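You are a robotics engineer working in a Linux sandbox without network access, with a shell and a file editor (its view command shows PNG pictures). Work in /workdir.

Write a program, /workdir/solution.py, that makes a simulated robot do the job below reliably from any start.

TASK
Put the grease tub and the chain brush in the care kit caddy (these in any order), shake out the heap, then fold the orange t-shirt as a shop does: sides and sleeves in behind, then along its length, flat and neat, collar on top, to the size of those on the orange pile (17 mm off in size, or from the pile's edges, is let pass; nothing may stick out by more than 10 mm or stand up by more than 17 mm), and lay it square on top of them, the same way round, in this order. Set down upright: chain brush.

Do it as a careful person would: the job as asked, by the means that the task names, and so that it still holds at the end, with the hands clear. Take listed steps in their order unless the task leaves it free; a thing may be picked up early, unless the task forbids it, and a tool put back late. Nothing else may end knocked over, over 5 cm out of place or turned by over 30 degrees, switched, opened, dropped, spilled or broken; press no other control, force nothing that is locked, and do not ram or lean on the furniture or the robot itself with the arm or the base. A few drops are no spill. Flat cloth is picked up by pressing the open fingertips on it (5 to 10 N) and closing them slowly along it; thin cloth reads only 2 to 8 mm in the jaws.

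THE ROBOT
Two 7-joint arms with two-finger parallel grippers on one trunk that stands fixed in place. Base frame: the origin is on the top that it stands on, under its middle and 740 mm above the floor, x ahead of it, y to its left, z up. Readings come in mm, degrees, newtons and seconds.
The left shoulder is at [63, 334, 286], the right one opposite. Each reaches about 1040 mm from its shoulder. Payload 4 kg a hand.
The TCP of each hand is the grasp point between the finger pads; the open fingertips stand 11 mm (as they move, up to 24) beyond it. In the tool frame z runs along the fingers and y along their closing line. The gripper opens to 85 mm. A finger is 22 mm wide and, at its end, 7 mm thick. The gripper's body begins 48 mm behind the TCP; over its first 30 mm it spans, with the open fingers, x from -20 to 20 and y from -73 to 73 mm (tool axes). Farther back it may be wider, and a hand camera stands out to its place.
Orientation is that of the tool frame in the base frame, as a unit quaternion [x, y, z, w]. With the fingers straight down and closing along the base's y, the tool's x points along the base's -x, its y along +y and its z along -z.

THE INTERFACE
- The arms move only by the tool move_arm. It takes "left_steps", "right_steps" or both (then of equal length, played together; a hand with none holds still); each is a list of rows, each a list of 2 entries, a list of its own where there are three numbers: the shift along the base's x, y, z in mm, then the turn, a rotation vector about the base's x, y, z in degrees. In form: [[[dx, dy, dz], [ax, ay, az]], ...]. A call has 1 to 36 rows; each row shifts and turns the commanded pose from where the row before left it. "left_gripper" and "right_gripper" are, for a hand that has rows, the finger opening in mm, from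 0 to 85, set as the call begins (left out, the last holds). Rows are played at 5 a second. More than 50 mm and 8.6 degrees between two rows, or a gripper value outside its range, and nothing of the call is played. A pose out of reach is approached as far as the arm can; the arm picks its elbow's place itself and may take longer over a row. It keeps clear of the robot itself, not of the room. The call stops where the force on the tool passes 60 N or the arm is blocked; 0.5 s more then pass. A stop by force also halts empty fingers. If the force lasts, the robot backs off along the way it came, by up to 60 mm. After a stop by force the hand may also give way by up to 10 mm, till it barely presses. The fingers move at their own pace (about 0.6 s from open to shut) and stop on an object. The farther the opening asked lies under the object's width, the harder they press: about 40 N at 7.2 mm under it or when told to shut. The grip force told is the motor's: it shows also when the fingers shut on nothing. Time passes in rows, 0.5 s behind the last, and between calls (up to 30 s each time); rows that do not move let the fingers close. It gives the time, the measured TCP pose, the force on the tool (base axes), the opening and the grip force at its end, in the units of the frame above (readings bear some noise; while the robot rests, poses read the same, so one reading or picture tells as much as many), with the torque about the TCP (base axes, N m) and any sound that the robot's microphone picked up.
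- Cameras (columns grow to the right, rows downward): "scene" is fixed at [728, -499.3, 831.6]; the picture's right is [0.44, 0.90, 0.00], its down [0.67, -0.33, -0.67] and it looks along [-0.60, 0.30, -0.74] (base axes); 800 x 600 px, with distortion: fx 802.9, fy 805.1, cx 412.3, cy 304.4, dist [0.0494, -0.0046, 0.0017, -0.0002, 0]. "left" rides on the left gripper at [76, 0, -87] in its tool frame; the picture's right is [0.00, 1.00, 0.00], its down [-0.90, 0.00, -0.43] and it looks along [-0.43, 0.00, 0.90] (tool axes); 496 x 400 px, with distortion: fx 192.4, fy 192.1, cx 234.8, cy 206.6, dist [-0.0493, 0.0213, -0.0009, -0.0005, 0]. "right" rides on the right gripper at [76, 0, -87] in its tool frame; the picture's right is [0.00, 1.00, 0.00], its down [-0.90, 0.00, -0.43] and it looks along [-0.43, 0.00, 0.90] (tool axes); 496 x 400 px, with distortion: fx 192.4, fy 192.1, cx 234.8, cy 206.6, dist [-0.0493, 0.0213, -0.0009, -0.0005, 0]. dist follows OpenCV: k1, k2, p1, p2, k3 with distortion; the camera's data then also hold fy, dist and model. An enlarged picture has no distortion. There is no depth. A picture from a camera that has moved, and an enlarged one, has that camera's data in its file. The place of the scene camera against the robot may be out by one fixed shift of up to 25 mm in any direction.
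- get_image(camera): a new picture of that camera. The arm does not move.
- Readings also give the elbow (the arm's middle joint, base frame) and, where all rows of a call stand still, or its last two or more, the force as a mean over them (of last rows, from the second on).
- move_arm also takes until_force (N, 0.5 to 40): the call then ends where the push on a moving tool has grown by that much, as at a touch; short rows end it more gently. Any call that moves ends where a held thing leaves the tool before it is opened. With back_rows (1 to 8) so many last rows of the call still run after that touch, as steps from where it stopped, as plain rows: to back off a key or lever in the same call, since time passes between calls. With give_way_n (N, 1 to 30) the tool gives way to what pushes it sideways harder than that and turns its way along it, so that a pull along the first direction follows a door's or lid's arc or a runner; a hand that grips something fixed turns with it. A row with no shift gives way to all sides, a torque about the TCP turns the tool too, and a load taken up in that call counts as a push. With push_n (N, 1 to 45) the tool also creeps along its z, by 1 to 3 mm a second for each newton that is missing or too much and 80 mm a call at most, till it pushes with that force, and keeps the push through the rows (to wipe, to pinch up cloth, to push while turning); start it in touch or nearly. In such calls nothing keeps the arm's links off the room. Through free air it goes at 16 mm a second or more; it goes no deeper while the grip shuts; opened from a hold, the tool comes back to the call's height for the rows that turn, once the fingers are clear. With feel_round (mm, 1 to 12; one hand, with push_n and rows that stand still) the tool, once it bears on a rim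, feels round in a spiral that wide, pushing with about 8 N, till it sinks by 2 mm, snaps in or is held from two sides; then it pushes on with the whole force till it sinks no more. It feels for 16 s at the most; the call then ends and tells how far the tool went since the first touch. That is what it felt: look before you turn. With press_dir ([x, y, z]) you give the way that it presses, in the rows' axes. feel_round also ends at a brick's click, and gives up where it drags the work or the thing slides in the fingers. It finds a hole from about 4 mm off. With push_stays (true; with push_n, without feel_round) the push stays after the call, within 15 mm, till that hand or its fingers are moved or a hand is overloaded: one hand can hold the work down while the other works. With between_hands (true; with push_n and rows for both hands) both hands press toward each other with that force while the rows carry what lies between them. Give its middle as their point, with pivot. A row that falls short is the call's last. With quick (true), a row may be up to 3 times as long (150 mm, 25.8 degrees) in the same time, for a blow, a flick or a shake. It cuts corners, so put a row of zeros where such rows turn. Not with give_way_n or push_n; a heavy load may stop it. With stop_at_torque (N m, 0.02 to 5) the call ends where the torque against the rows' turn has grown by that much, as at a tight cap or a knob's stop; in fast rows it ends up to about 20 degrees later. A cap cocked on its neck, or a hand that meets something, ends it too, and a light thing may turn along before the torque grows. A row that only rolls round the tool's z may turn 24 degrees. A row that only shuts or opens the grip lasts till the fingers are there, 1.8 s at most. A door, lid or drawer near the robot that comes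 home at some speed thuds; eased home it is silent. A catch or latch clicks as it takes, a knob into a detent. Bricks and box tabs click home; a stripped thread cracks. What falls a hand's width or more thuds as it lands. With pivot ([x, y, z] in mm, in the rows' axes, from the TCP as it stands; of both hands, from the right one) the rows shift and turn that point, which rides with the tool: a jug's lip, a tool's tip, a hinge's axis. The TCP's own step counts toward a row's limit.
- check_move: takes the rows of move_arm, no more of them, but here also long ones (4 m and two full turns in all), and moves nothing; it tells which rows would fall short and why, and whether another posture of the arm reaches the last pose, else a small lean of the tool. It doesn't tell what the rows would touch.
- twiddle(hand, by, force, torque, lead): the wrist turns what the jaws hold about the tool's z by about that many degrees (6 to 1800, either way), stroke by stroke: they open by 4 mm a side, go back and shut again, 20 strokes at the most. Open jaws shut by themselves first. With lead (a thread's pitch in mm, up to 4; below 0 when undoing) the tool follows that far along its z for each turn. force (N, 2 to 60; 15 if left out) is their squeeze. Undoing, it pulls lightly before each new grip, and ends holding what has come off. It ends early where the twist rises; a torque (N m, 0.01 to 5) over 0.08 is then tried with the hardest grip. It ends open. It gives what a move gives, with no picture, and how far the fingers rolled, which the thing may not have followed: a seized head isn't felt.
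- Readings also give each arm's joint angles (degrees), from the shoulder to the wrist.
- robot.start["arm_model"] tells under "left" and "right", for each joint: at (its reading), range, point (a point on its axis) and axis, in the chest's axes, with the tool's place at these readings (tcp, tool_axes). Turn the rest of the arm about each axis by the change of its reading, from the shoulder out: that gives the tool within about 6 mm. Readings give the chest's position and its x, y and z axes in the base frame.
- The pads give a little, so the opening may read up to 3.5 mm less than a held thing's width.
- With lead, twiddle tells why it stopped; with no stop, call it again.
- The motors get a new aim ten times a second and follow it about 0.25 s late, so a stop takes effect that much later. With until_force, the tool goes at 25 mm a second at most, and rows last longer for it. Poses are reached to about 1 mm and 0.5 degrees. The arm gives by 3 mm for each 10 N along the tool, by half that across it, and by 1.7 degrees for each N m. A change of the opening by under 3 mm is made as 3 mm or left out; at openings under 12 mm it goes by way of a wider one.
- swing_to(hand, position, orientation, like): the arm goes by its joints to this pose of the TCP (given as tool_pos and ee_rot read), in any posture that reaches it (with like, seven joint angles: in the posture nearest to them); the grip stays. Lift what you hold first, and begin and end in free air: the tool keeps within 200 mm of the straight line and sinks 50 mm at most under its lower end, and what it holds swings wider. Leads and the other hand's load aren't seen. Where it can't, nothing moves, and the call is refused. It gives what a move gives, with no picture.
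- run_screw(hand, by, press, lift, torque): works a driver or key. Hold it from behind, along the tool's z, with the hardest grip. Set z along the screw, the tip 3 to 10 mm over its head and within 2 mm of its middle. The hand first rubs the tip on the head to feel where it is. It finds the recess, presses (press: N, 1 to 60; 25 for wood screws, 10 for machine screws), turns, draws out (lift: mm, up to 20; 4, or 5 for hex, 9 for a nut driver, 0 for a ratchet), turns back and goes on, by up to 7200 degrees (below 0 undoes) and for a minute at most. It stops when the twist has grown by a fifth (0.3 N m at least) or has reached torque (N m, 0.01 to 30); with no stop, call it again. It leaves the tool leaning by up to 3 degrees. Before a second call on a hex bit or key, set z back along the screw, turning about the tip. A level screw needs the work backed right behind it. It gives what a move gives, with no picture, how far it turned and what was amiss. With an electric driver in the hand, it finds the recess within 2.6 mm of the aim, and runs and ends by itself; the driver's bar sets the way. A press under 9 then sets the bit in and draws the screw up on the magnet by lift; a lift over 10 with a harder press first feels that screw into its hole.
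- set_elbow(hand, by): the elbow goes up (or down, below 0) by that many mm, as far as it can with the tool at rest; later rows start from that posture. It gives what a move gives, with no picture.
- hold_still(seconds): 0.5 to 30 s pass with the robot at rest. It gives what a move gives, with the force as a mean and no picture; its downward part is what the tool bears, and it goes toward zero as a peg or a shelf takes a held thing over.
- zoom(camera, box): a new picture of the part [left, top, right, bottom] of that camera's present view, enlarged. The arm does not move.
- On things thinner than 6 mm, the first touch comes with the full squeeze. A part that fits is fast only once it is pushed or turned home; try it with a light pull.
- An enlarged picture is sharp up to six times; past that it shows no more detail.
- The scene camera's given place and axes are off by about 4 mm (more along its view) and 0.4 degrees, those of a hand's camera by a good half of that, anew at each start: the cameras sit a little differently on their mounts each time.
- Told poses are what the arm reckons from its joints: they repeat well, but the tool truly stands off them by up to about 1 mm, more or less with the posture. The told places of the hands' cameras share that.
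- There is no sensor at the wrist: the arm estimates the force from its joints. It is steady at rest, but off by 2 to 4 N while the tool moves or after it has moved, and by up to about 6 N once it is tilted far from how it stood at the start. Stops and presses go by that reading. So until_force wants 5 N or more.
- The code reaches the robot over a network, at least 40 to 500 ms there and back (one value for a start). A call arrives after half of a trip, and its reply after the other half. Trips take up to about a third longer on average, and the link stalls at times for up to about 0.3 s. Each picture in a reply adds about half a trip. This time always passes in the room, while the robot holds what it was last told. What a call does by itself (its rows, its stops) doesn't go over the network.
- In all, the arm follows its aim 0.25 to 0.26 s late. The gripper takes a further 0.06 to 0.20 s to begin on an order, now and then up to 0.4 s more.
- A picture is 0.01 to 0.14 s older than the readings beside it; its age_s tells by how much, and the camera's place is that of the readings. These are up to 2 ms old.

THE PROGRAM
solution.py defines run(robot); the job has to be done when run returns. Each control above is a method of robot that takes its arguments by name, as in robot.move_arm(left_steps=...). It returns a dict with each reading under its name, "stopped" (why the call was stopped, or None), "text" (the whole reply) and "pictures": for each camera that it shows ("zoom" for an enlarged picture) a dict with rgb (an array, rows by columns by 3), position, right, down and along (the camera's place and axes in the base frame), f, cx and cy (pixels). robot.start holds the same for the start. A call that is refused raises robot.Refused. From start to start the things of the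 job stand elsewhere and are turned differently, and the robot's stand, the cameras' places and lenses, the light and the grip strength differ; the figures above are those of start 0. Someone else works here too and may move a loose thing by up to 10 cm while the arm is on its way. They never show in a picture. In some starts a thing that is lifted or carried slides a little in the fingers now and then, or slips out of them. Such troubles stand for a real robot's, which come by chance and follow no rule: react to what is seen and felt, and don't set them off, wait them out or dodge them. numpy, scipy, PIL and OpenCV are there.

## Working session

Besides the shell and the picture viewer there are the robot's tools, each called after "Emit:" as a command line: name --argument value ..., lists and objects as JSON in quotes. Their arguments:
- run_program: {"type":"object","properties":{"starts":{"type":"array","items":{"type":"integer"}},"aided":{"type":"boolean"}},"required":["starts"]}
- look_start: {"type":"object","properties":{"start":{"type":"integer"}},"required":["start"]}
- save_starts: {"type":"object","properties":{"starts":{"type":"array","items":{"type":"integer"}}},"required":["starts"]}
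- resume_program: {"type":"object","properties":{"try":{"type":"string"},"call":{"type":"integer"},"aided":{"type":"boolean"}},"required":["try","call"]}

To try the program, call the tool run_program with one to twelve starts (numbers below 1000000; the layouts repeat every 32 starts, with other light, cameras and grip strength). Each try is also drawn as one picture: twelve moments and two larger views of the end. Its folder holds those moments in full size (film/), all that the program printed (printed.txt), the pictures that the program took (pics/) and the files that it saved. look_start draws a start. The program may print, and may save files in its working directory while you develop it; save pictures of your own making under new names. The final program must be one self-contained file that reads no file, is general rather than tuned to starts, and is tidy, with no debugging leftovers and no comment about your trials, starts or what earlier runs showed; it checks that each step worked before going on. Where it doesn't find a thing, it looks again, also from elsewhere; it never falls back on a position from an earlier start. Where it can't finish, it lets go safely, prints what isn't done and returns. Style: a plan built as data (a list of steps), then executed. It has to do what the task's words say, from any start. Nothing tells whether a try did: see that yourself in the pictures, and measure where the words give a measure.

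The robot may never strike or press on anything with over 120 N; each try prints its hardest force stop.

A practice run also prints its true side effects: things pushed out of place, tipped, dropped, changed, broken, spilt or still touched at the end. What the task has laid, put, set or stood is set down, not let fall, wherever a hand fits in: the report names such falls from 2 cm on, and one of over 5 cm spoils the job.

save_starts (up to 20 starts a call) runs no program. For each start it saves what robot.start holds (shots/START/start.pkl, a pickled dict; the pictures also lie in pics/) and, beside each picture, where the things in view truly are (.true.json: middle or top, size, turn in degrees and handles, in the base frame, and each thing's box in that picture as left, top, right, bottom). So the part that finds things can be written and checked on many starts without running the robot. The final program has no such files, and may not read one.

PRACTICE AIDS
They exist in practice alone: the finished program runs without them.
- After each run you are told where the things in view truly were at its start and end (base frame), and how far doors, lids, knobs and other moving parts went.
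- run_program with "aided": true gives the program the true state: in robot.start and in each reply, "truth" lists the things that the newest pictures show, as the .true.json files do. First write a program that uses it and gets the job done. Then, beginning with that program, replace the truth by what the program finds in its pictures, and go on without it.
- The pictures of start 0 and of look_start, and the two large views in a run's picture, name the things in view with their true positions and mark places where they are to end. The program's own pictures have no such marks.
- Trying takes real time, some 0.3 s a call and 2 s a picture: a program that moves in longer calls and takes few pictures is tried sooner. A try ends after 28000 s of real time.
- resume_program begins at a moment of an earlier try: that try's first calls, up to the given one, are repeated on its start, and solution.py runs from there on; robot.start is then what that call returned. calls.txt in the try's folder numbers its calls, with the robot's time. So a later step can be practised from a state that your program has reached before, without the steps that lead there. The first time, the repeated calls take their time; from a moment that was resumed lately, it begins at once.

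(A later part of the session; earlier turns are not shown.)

Emit:
run_program --starts '[65,83,93,69,81,67,85,64,72,76,87,82]' --aided true

```text
start 65: the program ran to its end; ended at 573 s after 315 calls; force stops 0; side effects: none; picture: runs/061_start65/film.png
truly, at the start (base frame, mm): grease tub middle [354.0, -360.0, 19.0], turned -55.0 degrees; care kit caddy top [374.0, -542.0, 4.0], turned -45.0 degrees; chain brush middle [296.0, -424.0, 18.0], turned -60.0 degrees; orange t-shirt middle [402.0, -88.0, 22.0], its own corners (two of the hem, then the upper outer ends) [[354.0, -59.0, 3.0], [409.0, -89.0, 2.0], [368.0, -150.0, 1.0], [473.0, 12.0, 2.0]], the middle of its top edge [457.0, -107.0, 2.0], 22% lying open; care kit caddy middle [405.0, -511.0, 11.0], turned -45.0 degrees; bottle cap middle [248.0, -463.0, 10.0], turned -45.0 degrees; bottle cap middle [214.0, -497.0, 10.0], turned -45.0 degrees; oil bottle middle [391.0, -320.0, 44.0], turned -45.0 degrees; wash bottle middle [435.0, -276.0, 49.0], turned -45.0 degrees; yellow polishing cloth middle [588.0, -296.0, 16.0], its own corners [[612.0, -311.0, 1.0], [546.0, -372.0, 1.0], [654.0, -356.0, 48.0], [689.0, -218.0, 1.0]], 27% lying open
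truly, at the end (base frame, mm): grease tub middle [421.0, -533.0, 23.0], turned -55.0 degrees; care kit caddy top [374.0, -542.0, 4.0], turned -45.0 degrees; chain brush middle [336.0, -541.0, 22.0], turned -62.0 degrees; orange t-shirt middle [-200.0, 56.0, 76.0], its own corners (two of the hem, then the upper outer ends) [[-287.0, 115.0, 68.0], [-132.0, 77.0, 70.0], [-205.0, 74.0, 76.0], [-186.0, 66.0, 86.0]], the middle of its top edge [-97.0, 144.0, 64.0], 29% lying open; folded orange t-shirt middle [-185.0, 81.0, 52.0], turned -53.0 degrees; folded orange t-shirt middle [-173.0, 82.0, 31.0], turned -51.0 degrees; folded orange t-shirt middle [-180.0, 81.0, 10.0], turned -54.0 degrees; wash bottle middle [435.0, -276.0, 49.0], turned -45.0 degrees; oil bottle middle [391.0, -320.0, 44.0], turned -45.0 degrees
Done: the tub and the brush are in the caddy, and the folded shirt lies on the pile.

start 83: the program ran to its end; ended at 438 s after 255 calls; force stops 0; side effects: chain brush was let fall 4 cm into its place; picture: runs/061_start83/film.png
truly, at the start (base frame, mm): grease tub middle [277.0, -288.0, 19.0], turned -160.0 degrees; care kit caddy top [304.0, -471.0, 4.0], turned -45.0 degrees; chain brush middle [233.0, -349.0, 18.0], turned -53.0 degrees; orange t-shirt middle [389.0, -5.0, 22.0], its own corners (two of the hem, then the upper outer ends) [[333.0, 2.0, 3.0], [395.0, -2.0, 2.0], [384.0, -75.0, 1.0], [411.0, 116.0, 2.0]], the middle of its top edge [446.0, 2.0, 2.0], 22% lying open; wash bottle middle [364.0, -206.0, 49.0], turned -45.0 degrees; yellow polishing cloth middle [517.0, -226.0, 16.0], its own corners [[541.0, -240.0, 1.0], [475.0, -301.0, 1.0], [583.0, -285.0, 48.0], [618.0, -148.0, 1.0]], 27%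 lying open; oil bottle middle [320.0, -250.0, 44.0], turned -45.0 degrees; care kit caddy middle [334.0, -441.0, 11.0], turned -45.0 degrees
truly, at the end (base frame, mm): grease tub middle [353.0, -461.0, 23.0], turned -160.0 degrees; care kit caddy top [304.0, -471.0, 4.0], turned -45.0 degrees; chain brush middle [271.0, -436.0, 14.0], turned -59.0 degrees; orange t-shirt middle [-180.0, 156.0, 60.0], its own corners (two of the hem, then the upper outer ends) [[-118.0, 93.0, 17.0], [-119.0, 231.0, 67.0], [-174.0, 165.0, 62.0], [-210.0, 193.0, 63.0]], the middle of its top edge [-126.0, 260.0, 64.0], 25% lying open; folded orange t-shirt middle [-230.0, 253.0, 52.0], turned -69.0 degrees; folded orange t-shirt middle [-205.0, 237.0, 20.0], turned -56.0 degrees; folded orange t-shirt middle [-187.0, 201.0, 10.0], turned -29.0 degrees; wash bottle middle [364.0, -206.0, 49.0], turned -45.0 degrees; oil bottle middle [320.0, -250.0, 44.0], turned -45.0 degrees
Could not put the chain brush in the caddy: the chain brush is not in the jaws.
Could not put the chain brush in the caddy: the load has slipped from the fingers.
Could not get the shirt square and flat on the pile: it is off by 56 mm in size and by 30 mm at an edge.
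Not done: get the shirt square and flat on the pile.

start 93: the program ran to its end; ended at 452 s after 251 calls; force stops 0; side effects: none; picture: runs/061_start93/film.png
truly, at the start (base frame, mm): grease tub middle [285.0, -303.0, 19.0], turned -41.0 degrees; care kit caddy top [304.0, -471.0, 4.0], turned -45.0 degrees; chain brush middle [206.0, -336.0, 18.0], turned -121.0 degrees; orange t-shirt middle [354.0, 29.0, 22.0], its own corners (two of the hem, then the upper outer ends) [[303.0, 51.0, 3.0], [361.0, 29.0, 2.0], [329.0, -37.0, 1.0], [411.0, 138.0, 2.0]], the middle of its top edge [411.0, 18.0, 2.0], 22% lying open; care kit caddy middle [334.0, -441.0, 11.0], turned -45.0 degrees; wash bottle middle [364.0, -206.0, 49.0], turned -45.0 degrees; oil bottle middle [320.0, -250.0, 44.0], turned -45.0 degrees; yellow polishing cloth middle [517.0, -226.0, 16.0], its own corners [[541.0, -240.0, 1.0], [475.0, -301.0, 1.0], [583.0, -285.0, 48.0], [618.0, -148.0, 1.0]], 27% lying open; bottle cap middle [177.0, -392.0, 10.0], turned -45.0 degrees; bottle cap middle [144.0, -426.0, 10.0], turned -45.0 degrees
truly, at the end (base frame, mm): grease tub middle [354.0, -462.0, 23.0], turned -41.0 degrees; care kit caddy top [304.0, -471.0, 4.0], turned -45.0 degrees; chain brush middle [268.0, -469.0, 22.0], turned -120.0 degrees; orange t-shirt middle [-226.0, 136.0, 75.0], its own corners (two of the hem, then the upper outer ends) [[-180.0, 198.0, 75.0], [-138.0, 163.0, 71.0], [-233.0, 160.0, 72.0], [-176.0, 133.0, 75.0]], the middle of its top edge [-140.0, 196.0, 64.0], 27% lying open; folded orange t-shirt middle [-219.0, 146.0, 52.0], turned -58.0 degrees; folded orange t-shirt middle [-205.0, 145.0, 31.0], turned -57.0 degrees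; folded orange t-shirt middle [-215.0, 147.0, 10.0], turned -60.0 degrees; wash bottle middle [364.0, -206.0, 49.0], turned -45.0 degrees; oil bottle middle [320.0, -250.0, 44.0], turned -45.0 degrees
Done: the tub and the brush are in the caddy, and the folded shirt lies on the pile.

start 69: the program ran to its end; ended at 279 s after 121 calls; force stops 0; side effects: none; picture: runs/061_start69/film.png
truly, at the start (base frame, mm): grease tub middle [275.0, -295.0, 19.0], turned -45.0 degrees; care kit caddy top [304.0, -471.0, 4.0], turned -45.0 degrees; chain brush middle [236.0, -365.0, 18.0], turned -43.0 degrees; orange t-shirt middle [350.0, 29.0, 22.0], its own corners (two of the hem, then the upper outer ends) [[310.0, 68.0, 3.0], [357.0, 27.0, 2.0], [304.0, -24.0, 1.0], [442.0, 111.0, 1.0]], the middle of its top edge [400.0, -1.0, 2.0], 22% lying open; yellow polishing cloth middle [517.0, -225.0, 16.0], its own corners [[541.0, -240.0, 1.0], [476.0, -301.0, 1.0], [583.0, -285.0, 48.0], [618.0, -147.0, 1.0]], 27% lying open; wash bottle middle [364.0, -206.0, 49.0], turned -45.0 degrees; care kit caddy middle [335.0, -440.0, 11.0], turned -45.0 degrees; oil bottle middle [320.0, -250.0, 44.0], turned -45.0 degrees; bottle cap middle [178.0, -392.0, 10.0], turned -45.0 degrees
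truly, at the end (base frame, mm): grease tub middle [355.0, -464.0, 23.0], turned -45.0 degrees; care kit caddy top [304.0, -471.0, 4.0], turned -45.0 degrees; chain brush middle [272.0, -469.0, 22.0], turned -42.0 degrees; orange t-shirt middle [245.0, 171.0, 14.0], its own corners (two of the hem, then the upper outer ends) [[-4.0, 111.0, 4.0], [151.0, 74.0, 2.0], [364.0, 157.0, 7.0], [285.0, 57.0, 1.0]], the middle of its top edge [385.0, 216.0, 6.0], 41% lying open; wash bottle middle [364.0, -206.0, 49.0], turned -45.0 degrees; oil bottle middle [320.0, -250.0, 44.0], turned -45.0 degrees
Could not open the heap: stopped in row 23 (right hand): the arm was blocked; the commanded pose is now the measured one.
Could not lay the shirt face down: the shirt does not lie spread out.
Could not open the heap: a pose was out of reach.
Could not open the heap: a pose was out of reach.
Not done: open the heap; shake the shirt by its sleeves; shake the shirt by its hem; lay the shirt face down; stretch the sleeves; fold the first side in; fold the second side in; fold the shirt along its length; find the pile; make room at the shirt's shoulders; lift the folded shirt; lay the shirt on the pile; pat the shirt flat; smooth the collar; draw the shirt square; pat down what still stands up; get the shirt square and flat on the pile.

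start 81: the program ran to its end; ended at 363 s after 154 calls; force stops 0; side effects: none; picture: runs/061_start81/film.png
truly, at the start (base frame, mm): grease tub middle [356.0, -370.0, 19.0], turned -90.0 degrees; care kit caddy top [375.0, -542.0, 4.0], turned -45.0 degrees; chain brush middle [293.0, -427.0, 18.0], turned -72.0 degrees; orange t-shirt middle [448.0, -73.0, 22.0], its own corners (two of the hem, then the upper outer ends) [[399.0, -47.0, 3.0], [455.0, -72.0, 2.0], [420.0, -137.0, 1.0], [512.0, 33.0, 2.0]], the middle of its top edge [504.0, -87.0, 2.0], 22% lying open; care kit caddy middle [405.0, -511.0, 11.0], turned -45.0 degrees; wash bottle middle [435.0, -276.0, 49.0], turned -45.0 degrees; yellow polishing cloth middle [588.0, -296.0, 16.0], its own corners [[612.0, -311.0, 1.0], [546.0, -372.0, 1.0], [654.0, -355.0, 48.0], [689.0, -218.0, 1.0]], 27% lying open; oil bottle middle [391.0, -320.0, 44.0], turned -45.0 degrees; bottle cap middle [248.0, -463.0, 10.0], turned -45.0 degrees; bottle cap middle [214.0, -497.0, 10.0], turned -45.0 degrees
truly, at the end (base frame, mm): grease tub middle [425.0, -535.0, 23.0], turned -90.0 degrees; care kit caddy top [375.0, -542.0, 4.0], turned -45.0 degrees; chain brush middle [339.0, -539.0, 22.0], turned -72.0 degrees; orange t-shirt middle [238.0, 123.0, 30.0], its own corners (two of the hem, then the upper outer ends) [[245.0, 177.0, 2.0], [170.0, 154.0, 1.0], [215.0, 180.0, 35.0], [202.0, 83.0, 1.0]], the middle of its top edge [259.0, 118.0, 34.0], 17% lying open; folded orange t-shirt middle [-141.0, 156.0, 52.0], turned -23.0 degrees; folded orange t-shirt middle [-133.0, 162.0, 31.0], turned -22.0 degrees; folded orange t-shirt middle [-141.0, 160.0, 10.0], turned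 -24.0 degrees
Could not open the heap: stopped in row 26 (right hand): the arm was blocked; the commanded pose is now the measured one.
Could not open the heap: stopped in row 24 (right hand): the arm was blocked; the commanded pose is now the measured one.
Could not lay the shirt face down: a pose was out of reach.
Could not open the heap: the load has slipped from the fingers.
Not done: open the heap; shake the shirt by its sleeves; shake the shirt by its hem; lay the shirt face down; stretch the sleeves; fold the first side in; fold the second side in; fold the shirt along its length; find the pile; make room at the shirt's shoulders; lift the folded shirt; lay the shirt on the pile; pat the shirt flat; smooth the collar; draw the shirt square; pat down what still stands up; get the shirt square and flat on the pile.

start 67: the program ran to its end; ended at 462 s after 265 calls; force stops 0; side effects: none; picture: runs/061_start67/film.png
truly, at the start (base frame, mm): grease tub middle [246.0, -273.0, 19.0], turned -40.0 degrees; care kit caddy top [268.0, -436.0, 4.0], turned -45.0 degrees; chain brush middle [191.0, -322.0, 18.0], turned -43.0 degrees; orange t-shirt middle [372.0, 0.0, 22.0], its own corners (two of the hem, then the upper outer ends) [[321.0, 22.0, 3.0], [379.0, 1.0, 2.0], [347.0, -66.0, 1.0], [429.0, 109.0, 2.0]], the middle of its top edge [429.0, -11.0, 2.0], 22% lying open; care kit caddy middle [299.0, -405.0, 11.0], turned -45.0 degrees; wash bottle middle [329.0, -170.0, 49.0], turned -45.0 degrees; yellow polishing cloth middle [482.0, -190.0, 16.0], its own corners [[506.0, -205.0, 1.0], [440.0, -266.0, 1.0], [548.0, -249.0, 48.0], [583.0, -112.0, 1.0]], 27% lying open; oil bottle middle [285.0, -214.0, 44.0], turned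 -45.0 degrees
truly, at the end (base frame, mm): grease tub middle [314.0, -430.0, 23.0], turned -46.0 degrees; care kit caddy top [268.0, -436.0, 4.0], turned -45.0 degrees; chain brush middle [226.0, -440.0, 22.0], turned -47.0 degrees; orange t-shirt middle [-227.0, 217.0, 74.0], its own corners (two of the hem, then the upper outer ends) [[-216.0, 298.0, 64.0], [-145.0, 237.0, 64.0], [-226.0, 261.0, 72.0], [-226.0, 222.0, 79.0]], the middle of its top edge [-132.0, 297.0, 64.0], 30% lying open; folded orange t-shirt middle [-211.0, 236.0, 52.0], turned -44.0 degrees; folded orange t-shirt middle [-201.0, 244.0, 31.0], turned -43.0 degrees; wash bottle middle [329.0, -170.0, 49.0], turned -45.0 degrees; folded orange t-shirt middle [-210.0, 240.0, 10.0], turned -46.0 degrees; oil bottle middle [285.0, -214.0, 44.0], turned -45.0 degrees; yellow polishing cloth middle [482.0, -190.0, 16.0], its own corners [[506.0, -205.0, 1.0], [440.0, -266.0, 1.0], [548.0, -249.0, 48.0], [583.0, -112.0, 1.0]], 27% lying open
Could not put the grease tub in the caddy: the grease tub is not in the jaws.
Done: the tub and the brush are in the caddy, and the folded shirt lies on the pile.

start 85: the program ran to its end; ended at 638 s after 346 calls; force stops 0; side effects: none; picture: runs/061_start85/film.png
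truly, at the start (base frame, mm): grease tub middle [274.0, -288.0, 19.0], turned -48.0 degrees; care kit caddy top [304.0, -471.0, 4.0], turned -45.0 degrees; chain brush middle [219.0, -344.0, 18.0], turned -59.0 degrees; orange t-shirt middle [324.0, -4.0, 22.0], its own corners (two of the hem, then the upper outer ends) [[268.0, -5.0, 3.0], [330.0, -1.0, 2.0], [328.0, -74.0, 1.0], [331.0, 118.0, 1.0]], the middle of its top edge [380.0, 9.0, 2.0], 22% lying open; care kit caddy middle [334.0, -441.0, 11.0], turned -45.0 degrees; wash bottle middle [364.0, -206.0, 49.0], turned -45.0 degrees; oil bottle middle [320.0, -250.0, 44.0], turned -45.0 degrees; yellow polishing cloth middle [517.0, -226.0, 16.0], its own corners [[541.0, -240.0, 1.0], [475.0, -301.0, 1.0], [583.0, -285.0, 48.0], [618.0, -148.0, 1.0]], 27% lying open
truly, at the end (base frame, mm): grease tub middle [355.0, -464.0, 23.0], turned -49.0 degrees; care kit caddy top [304.0, -471.0, 4.0], turned -45.0 degrees; chain brush middle [269.0, -471.0, 22.0], turned -59.0 degrees; orange t-shirt middle [-232.0, 164.0, 75.0], its own corners (two of the hem, then the upper outer ends) [[-219.0, 253.0, 75.0], [-154.0, 235.0, 74.0], [-282.0, 209.0, 77.0], [-195.0, 141.0, 77.0]], the middle of its top edge [-188.0, 251.0, 74.0], 25% lying open; folded orange t-shirt middle [-229.0, 184.0, 52.0], turned -27.0 degrees; folded orange t-shirt middle [-222.0, 192.0, 31.0], turned -25.0 degrees; folded orange t-shirt middle [-230.0, 190.0, 10.0], turned -28.0 degrees; wash bottle middle [364.0, -206.0, 49.0], turned -45.0 degrees; oil bottle middle [320.0, -250.0, 44.0], turned -45.0 degrees
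Could not get the shirt square and flat on the pile: it is off by 18 mm in size and by 12 mm at an edge.
Not done: get the shirt square and flat on the pile.

start 64: the program ran to its end; ended at 451 s after 197 calls; force stops 0; side effects: none; picture: runs/061_start64/film.png
truly, at the start (base frame, mm): grease tub middle [244.0, -254.0, 19.0], turned -53.0 degrees; care kit caddy top [268.0, -436.0, 4.0], turned -45.0 degrees; chain brush middle [182.0, -317.0, 18.0], turned -50.0 degrees; orange t-shirt middle [267.0, 55.0, 22.0], its own corners (two of the hem, then the upper outer ends) [[224.0, 89.0, 3.0], [274.0, 54.0, 2.0], [227.0, -3.0, 1.0], [350.0, 146.0, 2.0]], the middle of its top edge [320.0, 30.0, 2.0], 22% lying open; care kit caddy middle [299.0, -405.0, 11.0], turned -45.0 degrees; yellow polishing cloth middle [482.0, -190.0, 16.0], its own corners [[506.0, -205.0, 1.0], [440.0, -266.0, 1.0], [548.0, -249.0, 48.0], [583.0, -112.0, 1.0]], 27% lying open; wash bottle middle [329.0, -170.0, 49.0], turned -45.0 degrees; oil bottle middle [285.0, -214.0, 44.0], turned -45.0 degrees; bottle cap middle [142.0, -357.0, 10.0], turned -45.0 degrees; bottle cap middle [108.0, -391.0, 10.0], turned -45.0 degrees
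truly, at the end (base frame, mm): grease tub middle [319.0, -431.0, 23.0], turned -54.0 degrees; care kit caddy top [268.0, -436.0, 4.0], turned -45.0 degrees; chain brush middle [235.0, -436.0, 22.0], turned -51.0 degrees; orange t-shirt middle [251.0, 44.0, 7.0], its own corners (two of the hem, then the upper outer ends) [[-3.0, 140.0, 2.0], [88.0, -87.0, 4.0], [340.0, -50.0, 6.0], [286.0, 287.0, 12.0]], the middle of its top edge [383.0, 63.0, 2.0], 82% lying open; wash bottle middle [329.0, -170.0, 49.0], turned -45.0 degrees; oil bottle middle [285.0, -214.0, 44.0], turned -45.0 degrees; yellow polishing cloth middle [482.0, -190.0, 16.0], its own corners [[506.0, -205.0, 1.0], [440.0, -266.0, 1.0], [548.0, -249.0, 48.0], [583.0, -112.0, 1.0]], 27% lying open; folded orange t-shirt middle [-243.0, 289.0, 52.0], turned -61.0 degrees; folded orange t-shirt middle [-231.0, 289.0, 31.0], turned -60.0 degrees; folded orange t-shirt middle [-241.0, 292.0, 10.0], turned -63.0 degrees
Could not put the grease tub in the caddy: the grease tub is not in the jaws.
Could not lay the shirt face down: the load has slipped from the fingers.
Could not open the heap: a pose was out of reach.
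Could not open the heap: stopped in row 7 (left hand): the arm was blocked; the commanded pose is now the measured one.
Could not lay the shirt face down: the load has slipped from the fingers.
Could not open the heap: stopped in row 8 (left hand): the arm was blocked (arm near the robot's body); the commanded pose is now the measured one.
Not done: open the heap; shake the shirt by its sleeves; shake the shirt by its hem; lay the shirt face down; stretch the sleeves; fold the first side in; fold the second side in; fold the shirt along its length; find the pile; make room at the shirt's shoulders; lift the folded shirt; lay the shirt on the pile; pat the shirt flat; smooth the collar; draw the shirt square; pat down what still stands up; get the shirt square and flat on the pile.

start 72: the program ran to its end; ended at 453 s after 255 calls; force stops 0; side effects: none; picture: runs/061_start72/film.png
truly, at the start (base frame, mm): grease tub middle [302.0, -320.0, 19.0], turned -44.0 degrees; care kit caddy top [339.0, -507.0, 4.0], turned -45.0 degrees; chain brush middle [260.0, -393.0, 18.0], turned -39.0 degrees; orange t-shirt middle [348.0, -29.0, 22.0], its own corners (two of the hem, then the upper outer ends) [[299.0, -3.0, 3.0], [355.0, -28.0, 2.0], [319.0, -93.0, 1.0], [412.0, 76.0, 2.0]], the middle of its top edge [404.0, -44.0, 2.0], 22% lying open; care kit caddy middle [370.0, -476.0, 11.0], turned -45.0 degrees; oil bottle middle [356.0, -285.0, 44.0], turned -45.0 degrees; wash bottle middle [400.0, -241.0, 49.0], turned -45.0 degrees; bottle cap middle [213.0, -428.0, 10.0], turned -45.0 degrees; yellow polishing cloth middle [553.0, -261.0, 16.0], its own corners [[577.0, -275.0, 1.0], [511.0, -337.0, 1.0], [618.0, -320.0, 48.0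], [653.0, -183.0, 1.0]], 27% lying open; bottle cap middle [179.0, -462.0, 10.0], turned -45.0 degrees
truly, at the end (base frame, mm): grease tub middle [391.0, -498.0, 23.0], turned -44.0 degrees; care kit caddy top [339.0, -507.0, 4.0], turned -45.0 degrees; chain brush middle [306.0, -503.0, 22.0], turned -40.0 degrees; orange t-shirt middle [-204.0, 115.0, 74.0], its own corners (two of the hem, then the upper outer ends) [[-139.0, 164.0, 73.0], [-123.0, 118.0, 70.0], [-207.0, 142.0, 74.0], [-160.0, 93.0, 76.0]], the middle of its top edge [-93.0, 152.0, 64.0], 27% lying open; folded orange t-shirt middle [-189.0, 121.0, 52.0], turned -69.0 degrees; folded orange t-shirt middle [-182.0, 123.0, 31.0], turned -68.0 degrees; folded orange t-shirt middle [-191.0, 127.0, 10.0], turned -71.0 degrees; wash bottle middle [400.0, -241.0, 49.0], turned -45.0 degrees; oil bottle middle [356.0, -285.0, 44.0], turned -45.0 degrees
Done: the tub and the brush are in the caddy, and the folded shirt lies on the pile.

start 76: the program ran to its end; ended at 496 s after 265 calls; force stops 0; side effects: none; picture: runs/061_start76/film.png
truly, at the start (base frame, mm): grease tub middle [276.0, -290.0, 19.0], turned 44.0 degrees; care kit caddy top [304.0, -471.0, 4.0], turned -45.0 degrees; chain brush middle [211.0, -325.0, 18.0], turned -40.0 degrees; orange t-shirt middle [382.0, -18.0, 22.0], its own corners (two of the hem, then the upper outer ends) [[327.0, -9.0, 3.0], [388.0, -15.0, 2.0], [374.0, -88.0, 1.0], [410.0, 102.0, 2.0]], the middle of its top edge [439.0, -15.0, 2.0], 22% lying open; wash bottle middle [364.0, -206.0, 49.0], turned -45.0 degrees; care kit caddy middle [335.0, -440.0, 11.0], turned -45.0 degrees; oil bottle middle [320.0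, -250.0, 44.0], turned -45.0 degrees; yellow polishing cloth middle [517.0, -225.0, 16.0], its own corners [[541.0, -240.0, 1.0], [476.0, -301.0, 1.0], [583.0, -285.0, 48.0], [618.0, -147.0, 1.0]], 27% lying open; bottle cap middle [178.0, -392.0, 10.0], turned -45.0 degrees
truly, at the end (base frame, mm): grease tub middle [353.0, -464.0, 23.0], turned 40.0 degrees; care kit caddy top [304.0, -471.0, 4.0], turned -45.0 degrees; chain brush middle [269.0, -469.0, 22.0], turned -43.0 degrees; orange t-shirt middle [-193.0, 165.0, 74.0], its own corners (two of the hem, then the upper outer ends) [[-147.0, 234.0, 67.0], [-113.0, 179.0, 71.0], [-194.0, 203.0, 68.0], [-141.0, 170.0, 79.0]], the middle of its top edge [-98.0, 219.0, 64.0], 27% lying open; folded orange t-shirt middle [-180.0, 173.0, 52.0], turned -59.0 degrees; folded orange t-shirt middle [-167.0, 173.0, 31.0], turned -58.0 degrees; folded orange t-shirt middle [-177.0, 175.0, 10.0], turned -60.0 degrees; wash bottle middle [364.0, -206.0, 49.0], turned -45.0 degrees; oil bottle middle [320.0, -250.0, 44.0], turned -45.0 degrees
Done: the tub and the brush are in the caddy, and the folded shirt lies on the pile.

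start 87: the program ran to its end; ended at 454 s after 261 calls; force stops 0; side effects: none; picture: runs/061_start87/film.png
truly, at the start (base frame, mm): grease tub middle [269.0, -286.0, 19.0], turned -53.0 degrees; care kit caddy top [304.0, -471.0, 4.0], turned -45.0 degrees; chain brush middle [217.0, -342.0, 18.0], turned -44.0 degrees; orange t-shirt middle [341.0, 7.0, 22.0], its own corners (two of the hem, then the upper outer ends) [[288.0, 24.0, 3.0], [348.0, 8.0, 2.0], [323.0, -61.0, 1.0], [387.0, 121.0, 2.0]], the middle of its top edge [398.0, 1.0, 2.0], 22% lying open; care kit caddy middle [335.0, -440.0, 11.0], turned -45.0 degrees; wash bottle middle [364.0, -206.0, 49.0], turned -45.0 degrees; yellow polishing cloth middle [517.0, -225.0, 16.0], its own corners [[541.0, -240.0, 1.0], [476.0, -301.0, 1.0], [583.0, -285.0, 48.0], [618.0, -147.0, 1.0]], 27% lying open; oil bottle middle [320.0, -250.0, 44.0], turned -45.0 degrees; bottle cap middle [178.0, -392.0, 10.0], turned -45.0 degrees; bottle cap middle [144.0, -426.0, 10.0], turned -45.0 degrees
truly, at the end (base frame, mm): grease tub middle [353.0, -462.0, 23.0], turned -53.0 degrees; care kit caddy top [304.0, -471.0, 4.0], turned -45.0 degrees; chain brush middle [270.0, -466.0, 22.0], turned -46.0 degrees; orange t-shirt middle [-216.0, 93.0, 74.0], its own corners (two of the hem, then the upper outer ends) [[-185.0, 178.0, 68.0], [-130.0, 133.0, 69.0], [-241.0, 113.0, 71.0], [-182.0, 105.0, 84.0]], the middle of its top edge [-127.0, 167.0, 64.0], 28% lying open; folded orange t-shirt middle [-210.0, 105.0, 52.0], turned -45.0 degrees; folded orange t-shirt middle [-200.0, 113.0, 31.0], turned -44.0 degrees; folded orange t-shirt middle [-208.0, 110.0, 10.0], turned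 -47.0 degrees; wash bottle middle [364.0, -206.0, 49.0], turned -45.0 degrees; oil bottle middle [320.0, -250.0, 44.0], turned -45.0 degrees
Done: the tub and the brush are in the caddy, and the folded shirt lies on the pile.

start 82: the program ran to its end; ended at 440 s after 249 calls; force stops 0; side effects: none; picture: runs/061_start82/film.png
truly, at the start (base frame, mm): grease tub middle [323.0, -334.0, 19.0], turned -40.0 degrees; care kit caddy top [339.0, -507.0, 4.0], turned -45.0 degrees; chain brush middle [261.0, -370.0, 18.0], turned -47.0 degrees; orange t-shirt middle [352.0, -18.0, 22.0], its own corners (two of the hem, then the upper outer ends) [[296.0, -20.0, 3.0], [358.0, -14.0, 2.0], [358.0, -88.0, 1.0], [355.0, 105.0, 2.0]], the middle of its top edge [408.0, -3.0, 2.0], 22% lying open; care kit caddy middle [370.0, -476.0, 11.0], turned -45.0 degrees; wash bottle middle [400.0, -241.0, 49.0], turned -45.0 degrees; oil bottle middle [356.0, -285.0, 44.0], turned -45.0 degrees; bottle cap middle [213.0, -428.0, 10.0], turned -45.0 degrees; bottle cap middle [179.0, -462.0, 10.0], turned -45.0 degrees; yellow polishing cloth middle [553.0, -261.0, 16.0], its own corners [[577.0, -275.0, 1.0], [511.0, -337.0, 1.0], [618.0, -320.0, 48.0], [653.0, -183.0, 1.0]], 27% lying open
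truly, at the end (base frame, mm): grease tub middle [390.0, -495.0, 23.0], turned -39.0 degrees; care kit caddy top [339.0, -507.0, 4.0], turned -45.0 degrees; chain brush middle [303.0, -502.0, 22.0], turned -48.0 degrees; orange t-shirt middle [-200.0, 144.0, 74.0], its own corners (two of the hem, then the upper outer ends) [[-156.0, 196.0, 66.0], [-112.0, 135.0, 66.0], [-198.0, 170.0, 71.0], [-129.0, 160.0, 80.0]], the middle of its top edge [-76.0, 170.0, 66.0], 29% lying open; folded orange t-shirt middle [-185.0, 147.0, 52.0], turned -70.0 degrees; folded orange t-shirt middle [-178.0, 149.0, 31.0], turned -69.0 degrees; folded orange t-shirt middle [-187.0, 153.0, 10.0], turned -72.0 degrees; wash bottle middle [400.0, -241.0, 49.0], turned -45.0 degrees; oil bottle middle [356.0, -285.0, 44.0], turned -45.0 degrees
Done: the tub and the brush are in the caddy, and the folded shirt lies on the pile.
```

```bash
cd /workdir; ls; ls runs | grep ^061; wc -l src/*
```

```text
big.py
build.sh
cal.py
col.py
dev.py
e60.py
edit.py
elb.py
ex.py
ex10.py
ex11.py
ex12.py
ex13.py
ex14.py
ex15.py
ex16.py
ex17.py
ex18.py
ex19.py
ex2.py
ex20.py
ex21.py
ex22.py
ex23.py
ex24.py
ex25.py
ex26.py
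ex27.py
ex28.py
ex3.py
ex30.py
ex31.py
ex31r.py
ex4.py
ex5.py
ex6.py
ex7.py
ex8.py
ex9.py
exB_old.py
ex_open.py
ex_unfold.py
exc.py
exlib.py
fake.py
fakeB.py
fin.py
fin2.py
fits.py
fits2.py
fr.py
frs.py
gaps.py
gate.py
geo.py
go.sh
hang.py
hm.py
hm2.py
ik.py
jumps.py
lays.pkl
lays.py
lf.py
lf2.py
lib.py
lib0.py
log.txt
look.sh
mkstate.py
mont.py
old_h_fold.py
old_i_pile_A.py
old_i_pile_H.py
own.py
pics
pics.py
piles.pkl
piles.py
piles2.py
piles_true.py
pilev.py
pin.py
pk.py
plus.py
pm.py
pmiss.py
post.py
pp.py
replay.py
runs
shots
show.py
sn.py
solution.py
src
src_054
src_055
src_056
src_057
src_059
src_060
src_061
st.py
stages.py
start0
states_.py
t1.py
t2.py
t3.py
t4.py
t5.py
t6.py
t7.py
t8.py
t9.py
tops.py
tr.py
two.sh
v
zs.py
061_start64
061_start65
061_start67
061_start69
061_start72
061_start76
061_start81
061_start82
061_start83
061_start85
061_start87
061_start93
  256 src/a_geometry.py
  274 src/b_arms.py
  141 src/c_vision.py
  128 src/d_handling.py
   64 src/e_shirt.py
  222 src/f_kit.py
  171 src/g_spread.py
  180 src/h_fold.py
  243 src/i_pile.py
   82 src/y_plan.py
   94 src/z_dev.py
 1855 total
```

```bash
cd /workdir; for s in 69 81 64 83 85; do echo "== $s"; grep -E "TROUBLE|off|drift|crease|fold |shoulders|layers|edges|square|pinch missed|hover" runs/061_start$s/log.txt | cut -c1-200 | head -40; done
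```

```text
== 69
hover grease tub [403. -13.  12.  60.  -4.  -7.] [ 0.6 -1.5]
hover chain brush [424. -91.  24.  92.  -0. -18.] [ 0.9 -2.2]
pinch missed ['right']
TROUBLE Trouble('stopped in row 23 (right hand): the arm was blocked; the commanded pose is now the measured one') 
drift [-130.   72.]
TROUBLE Spoilt('the shirt does not lie spread out') 
TROUBLE OutOfReach('a pose was out of reach') 
TROUBLE OutOfReach('a pose was out of reach') 
== 81
hover grease tub [513.  -8.  12. 150.  -7.   4.] [-1.9 -1.2]
hover chain brush [509. -93.  12.  63.   0.   0.] [ 0.8 -1.7]
pinch missed ['right']
TROUBLE Trouble('stopped in row 26 (right hand): the arm was blocked; the commanded pose is now the measured one') 
TROUBLE Trouble('stopped in row 24 (right hand): the arm was blocked; the commanded pose is now the measured one') 
TROUBLE OutOfReach('a pose was out of reach') 
pinch missed ['right']
TROUBLE Slip('the load has slipped from the fingers') 
== 64
hover grease tub [353.  -7.  24.  60.  -4.  -7.] [-0.8 -0.4]
TROUBLE Trouble('the grease tub is not in the jaws') 
hover grease tub [331. -28.  12. 105.   5. -17.] [-0.9 -0.5]
hover chain brush [353. -95.  12. -95.  -6. -23.] [-0.1 -0.7]
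drift [-15.  16.]
off [ 8. 10.]
TROUBLE Slip('the load has slipped from the fingers') 
TROUBLE OutOfReach('a pose was out of reach') 
TROUBLE Trouble('stopped in row 7 (left hand): the arm was blocked; the commanded pose is now the measured one') 
pinch missed ['right']
pinch missed ['right']
TROUBLE Slip('the load has slipped from the fingers') 
TROUBLE Trouble("stopped in row 8 (left hand): the arm was blocked (arm near the robot's body); the commanded pose is now the measured one") 
== 83
hover grease tub [397.  -7.  18.  60.  -2.  -3.] [1.1 0. ]
hover chain brush [411. -81.  12.  81.  -5. -17.] [ 0.5 -1.3]
TROUBLE Trouble('the chain brush is not in the jaws') 
hover chain brush [394.  -3.  24.  83.  -2.  -3.] [ 1.2 -2.8]
TROUBLE Slip('the load has slipped from the fingers') 
drift [3. 7.]
off [ 9. 13.]
drift [-9.  2.]
== fold the first side in call 107 pic 27
crease -1 left [ 110. -107.] 18.0
crease -1 right [ 105. -156.] 12.0
crease after -1 [[8.0, -142.0], [4.0, -225.0]]
== fold the second side in call 121 pic 31
crease 1 left [ 94. -92.] 8.0
crease 1 right [110. -86.] 21.0
crease after 1 [[9.0, -89.0], [4.0, -87.0]]
== fold the shirt along its length call 134 pic 35
fold left -264.0 top -8.0
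fold right -262.0 top -8.0
fold left -259.0 top -7.0
fold right -260.0 top -8.0
== make room at the shirt's shoulders call 161 pic 42
shoulders [-94.  93.] top 0.0 edge -10.0 L 242.0 inner -84.0
layers 5.6 7.6
layers 4.8 7.2
layers 4.8 7.2
edges [[-77.0, -213.0], [71.0, 12.0]] high 34.0
edges [[-67.0, -211.0], [68.0, 4.0]] high 26.0
== draw the shirt square call 246 pic 57
edges [[-65.0, -213.0], [68.0, 3.0]] high 26.0
== get the shirt square and flat on the pile call 255 pic 63
TROUBLE Trouble('it is off by 56 mm in size and by 30 mm at an edge') 
== 85
hover grease tub [399.  -8.  12.  60.  -2.  -3.] [-1.  -0.3]
hover chain brush [400. -87.  12.  76.  -5. -17.] [-0.   0.2]
drift [-7.  5.]
off [6. 1.]
drift [-8.  1.]
== fold the first side in call 100 pic 24
crease -1 left [ 111. -100.] 18.0
crease -1 right [ 113. -156.] 20.0
crease after -1 [[7.0, -147.0], [11.0, -225.0]]
== fold the second side in call 114 pic 28
crease 1 left [ 98. -87.] 12.0
crease 1 right [ 97. -88.] 15.0
crease after 1 [[3.0, -89.0], [3.0, -93.0]]
== fold the shirt along its length call 127 pic 32
fold left -279.0 top -10.0
fold right -265.0 top -18.0
fold left -273.0 top -8.0
fold right -263.0 top -17.0
fold left -254.0 top -6.0
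fold right -254.0 top -17.0
== make room at the shirt's shoulders call 158 pic 41
shoulders [-95.  94.] top 0.0 edge -10.0 L 229.0 inner -64.0
layers 6.8 7.7
layers 4.1 7.1
layers 4.1 7.1
edges [[-93.0, -208.0], [84.0, -2.0]] high 46.0
edges [[-94.0, -208.0], [83.0, -3.0]] high 36.0
== draw the shirt square call 257 pic 56
edges [[-94.0, -209.0], [86.0, 5.0]] high 36.0
square -101 113 10 -2
edges [[-95.0, -212.0], [83.0, -2.0]] high 36.0
square -104 106 6 4
edges [[-93.0, -213.0], [83.0, -7.0]] high 37.0
edges [[-94.0, -214.0], [83.0, -4.0]] high 36.0
edges [[-94.0, -214.0], [83.0, -2.0]] high 34.0
== get the shirt square and flat on the pile call 337 pic 86
edges [[-94.0, -213.0], [83.0, -2.0]] high 34.0
TROUBLE Trouble('it is off by 18 mm in size and by 12 mm at an edge') 
```

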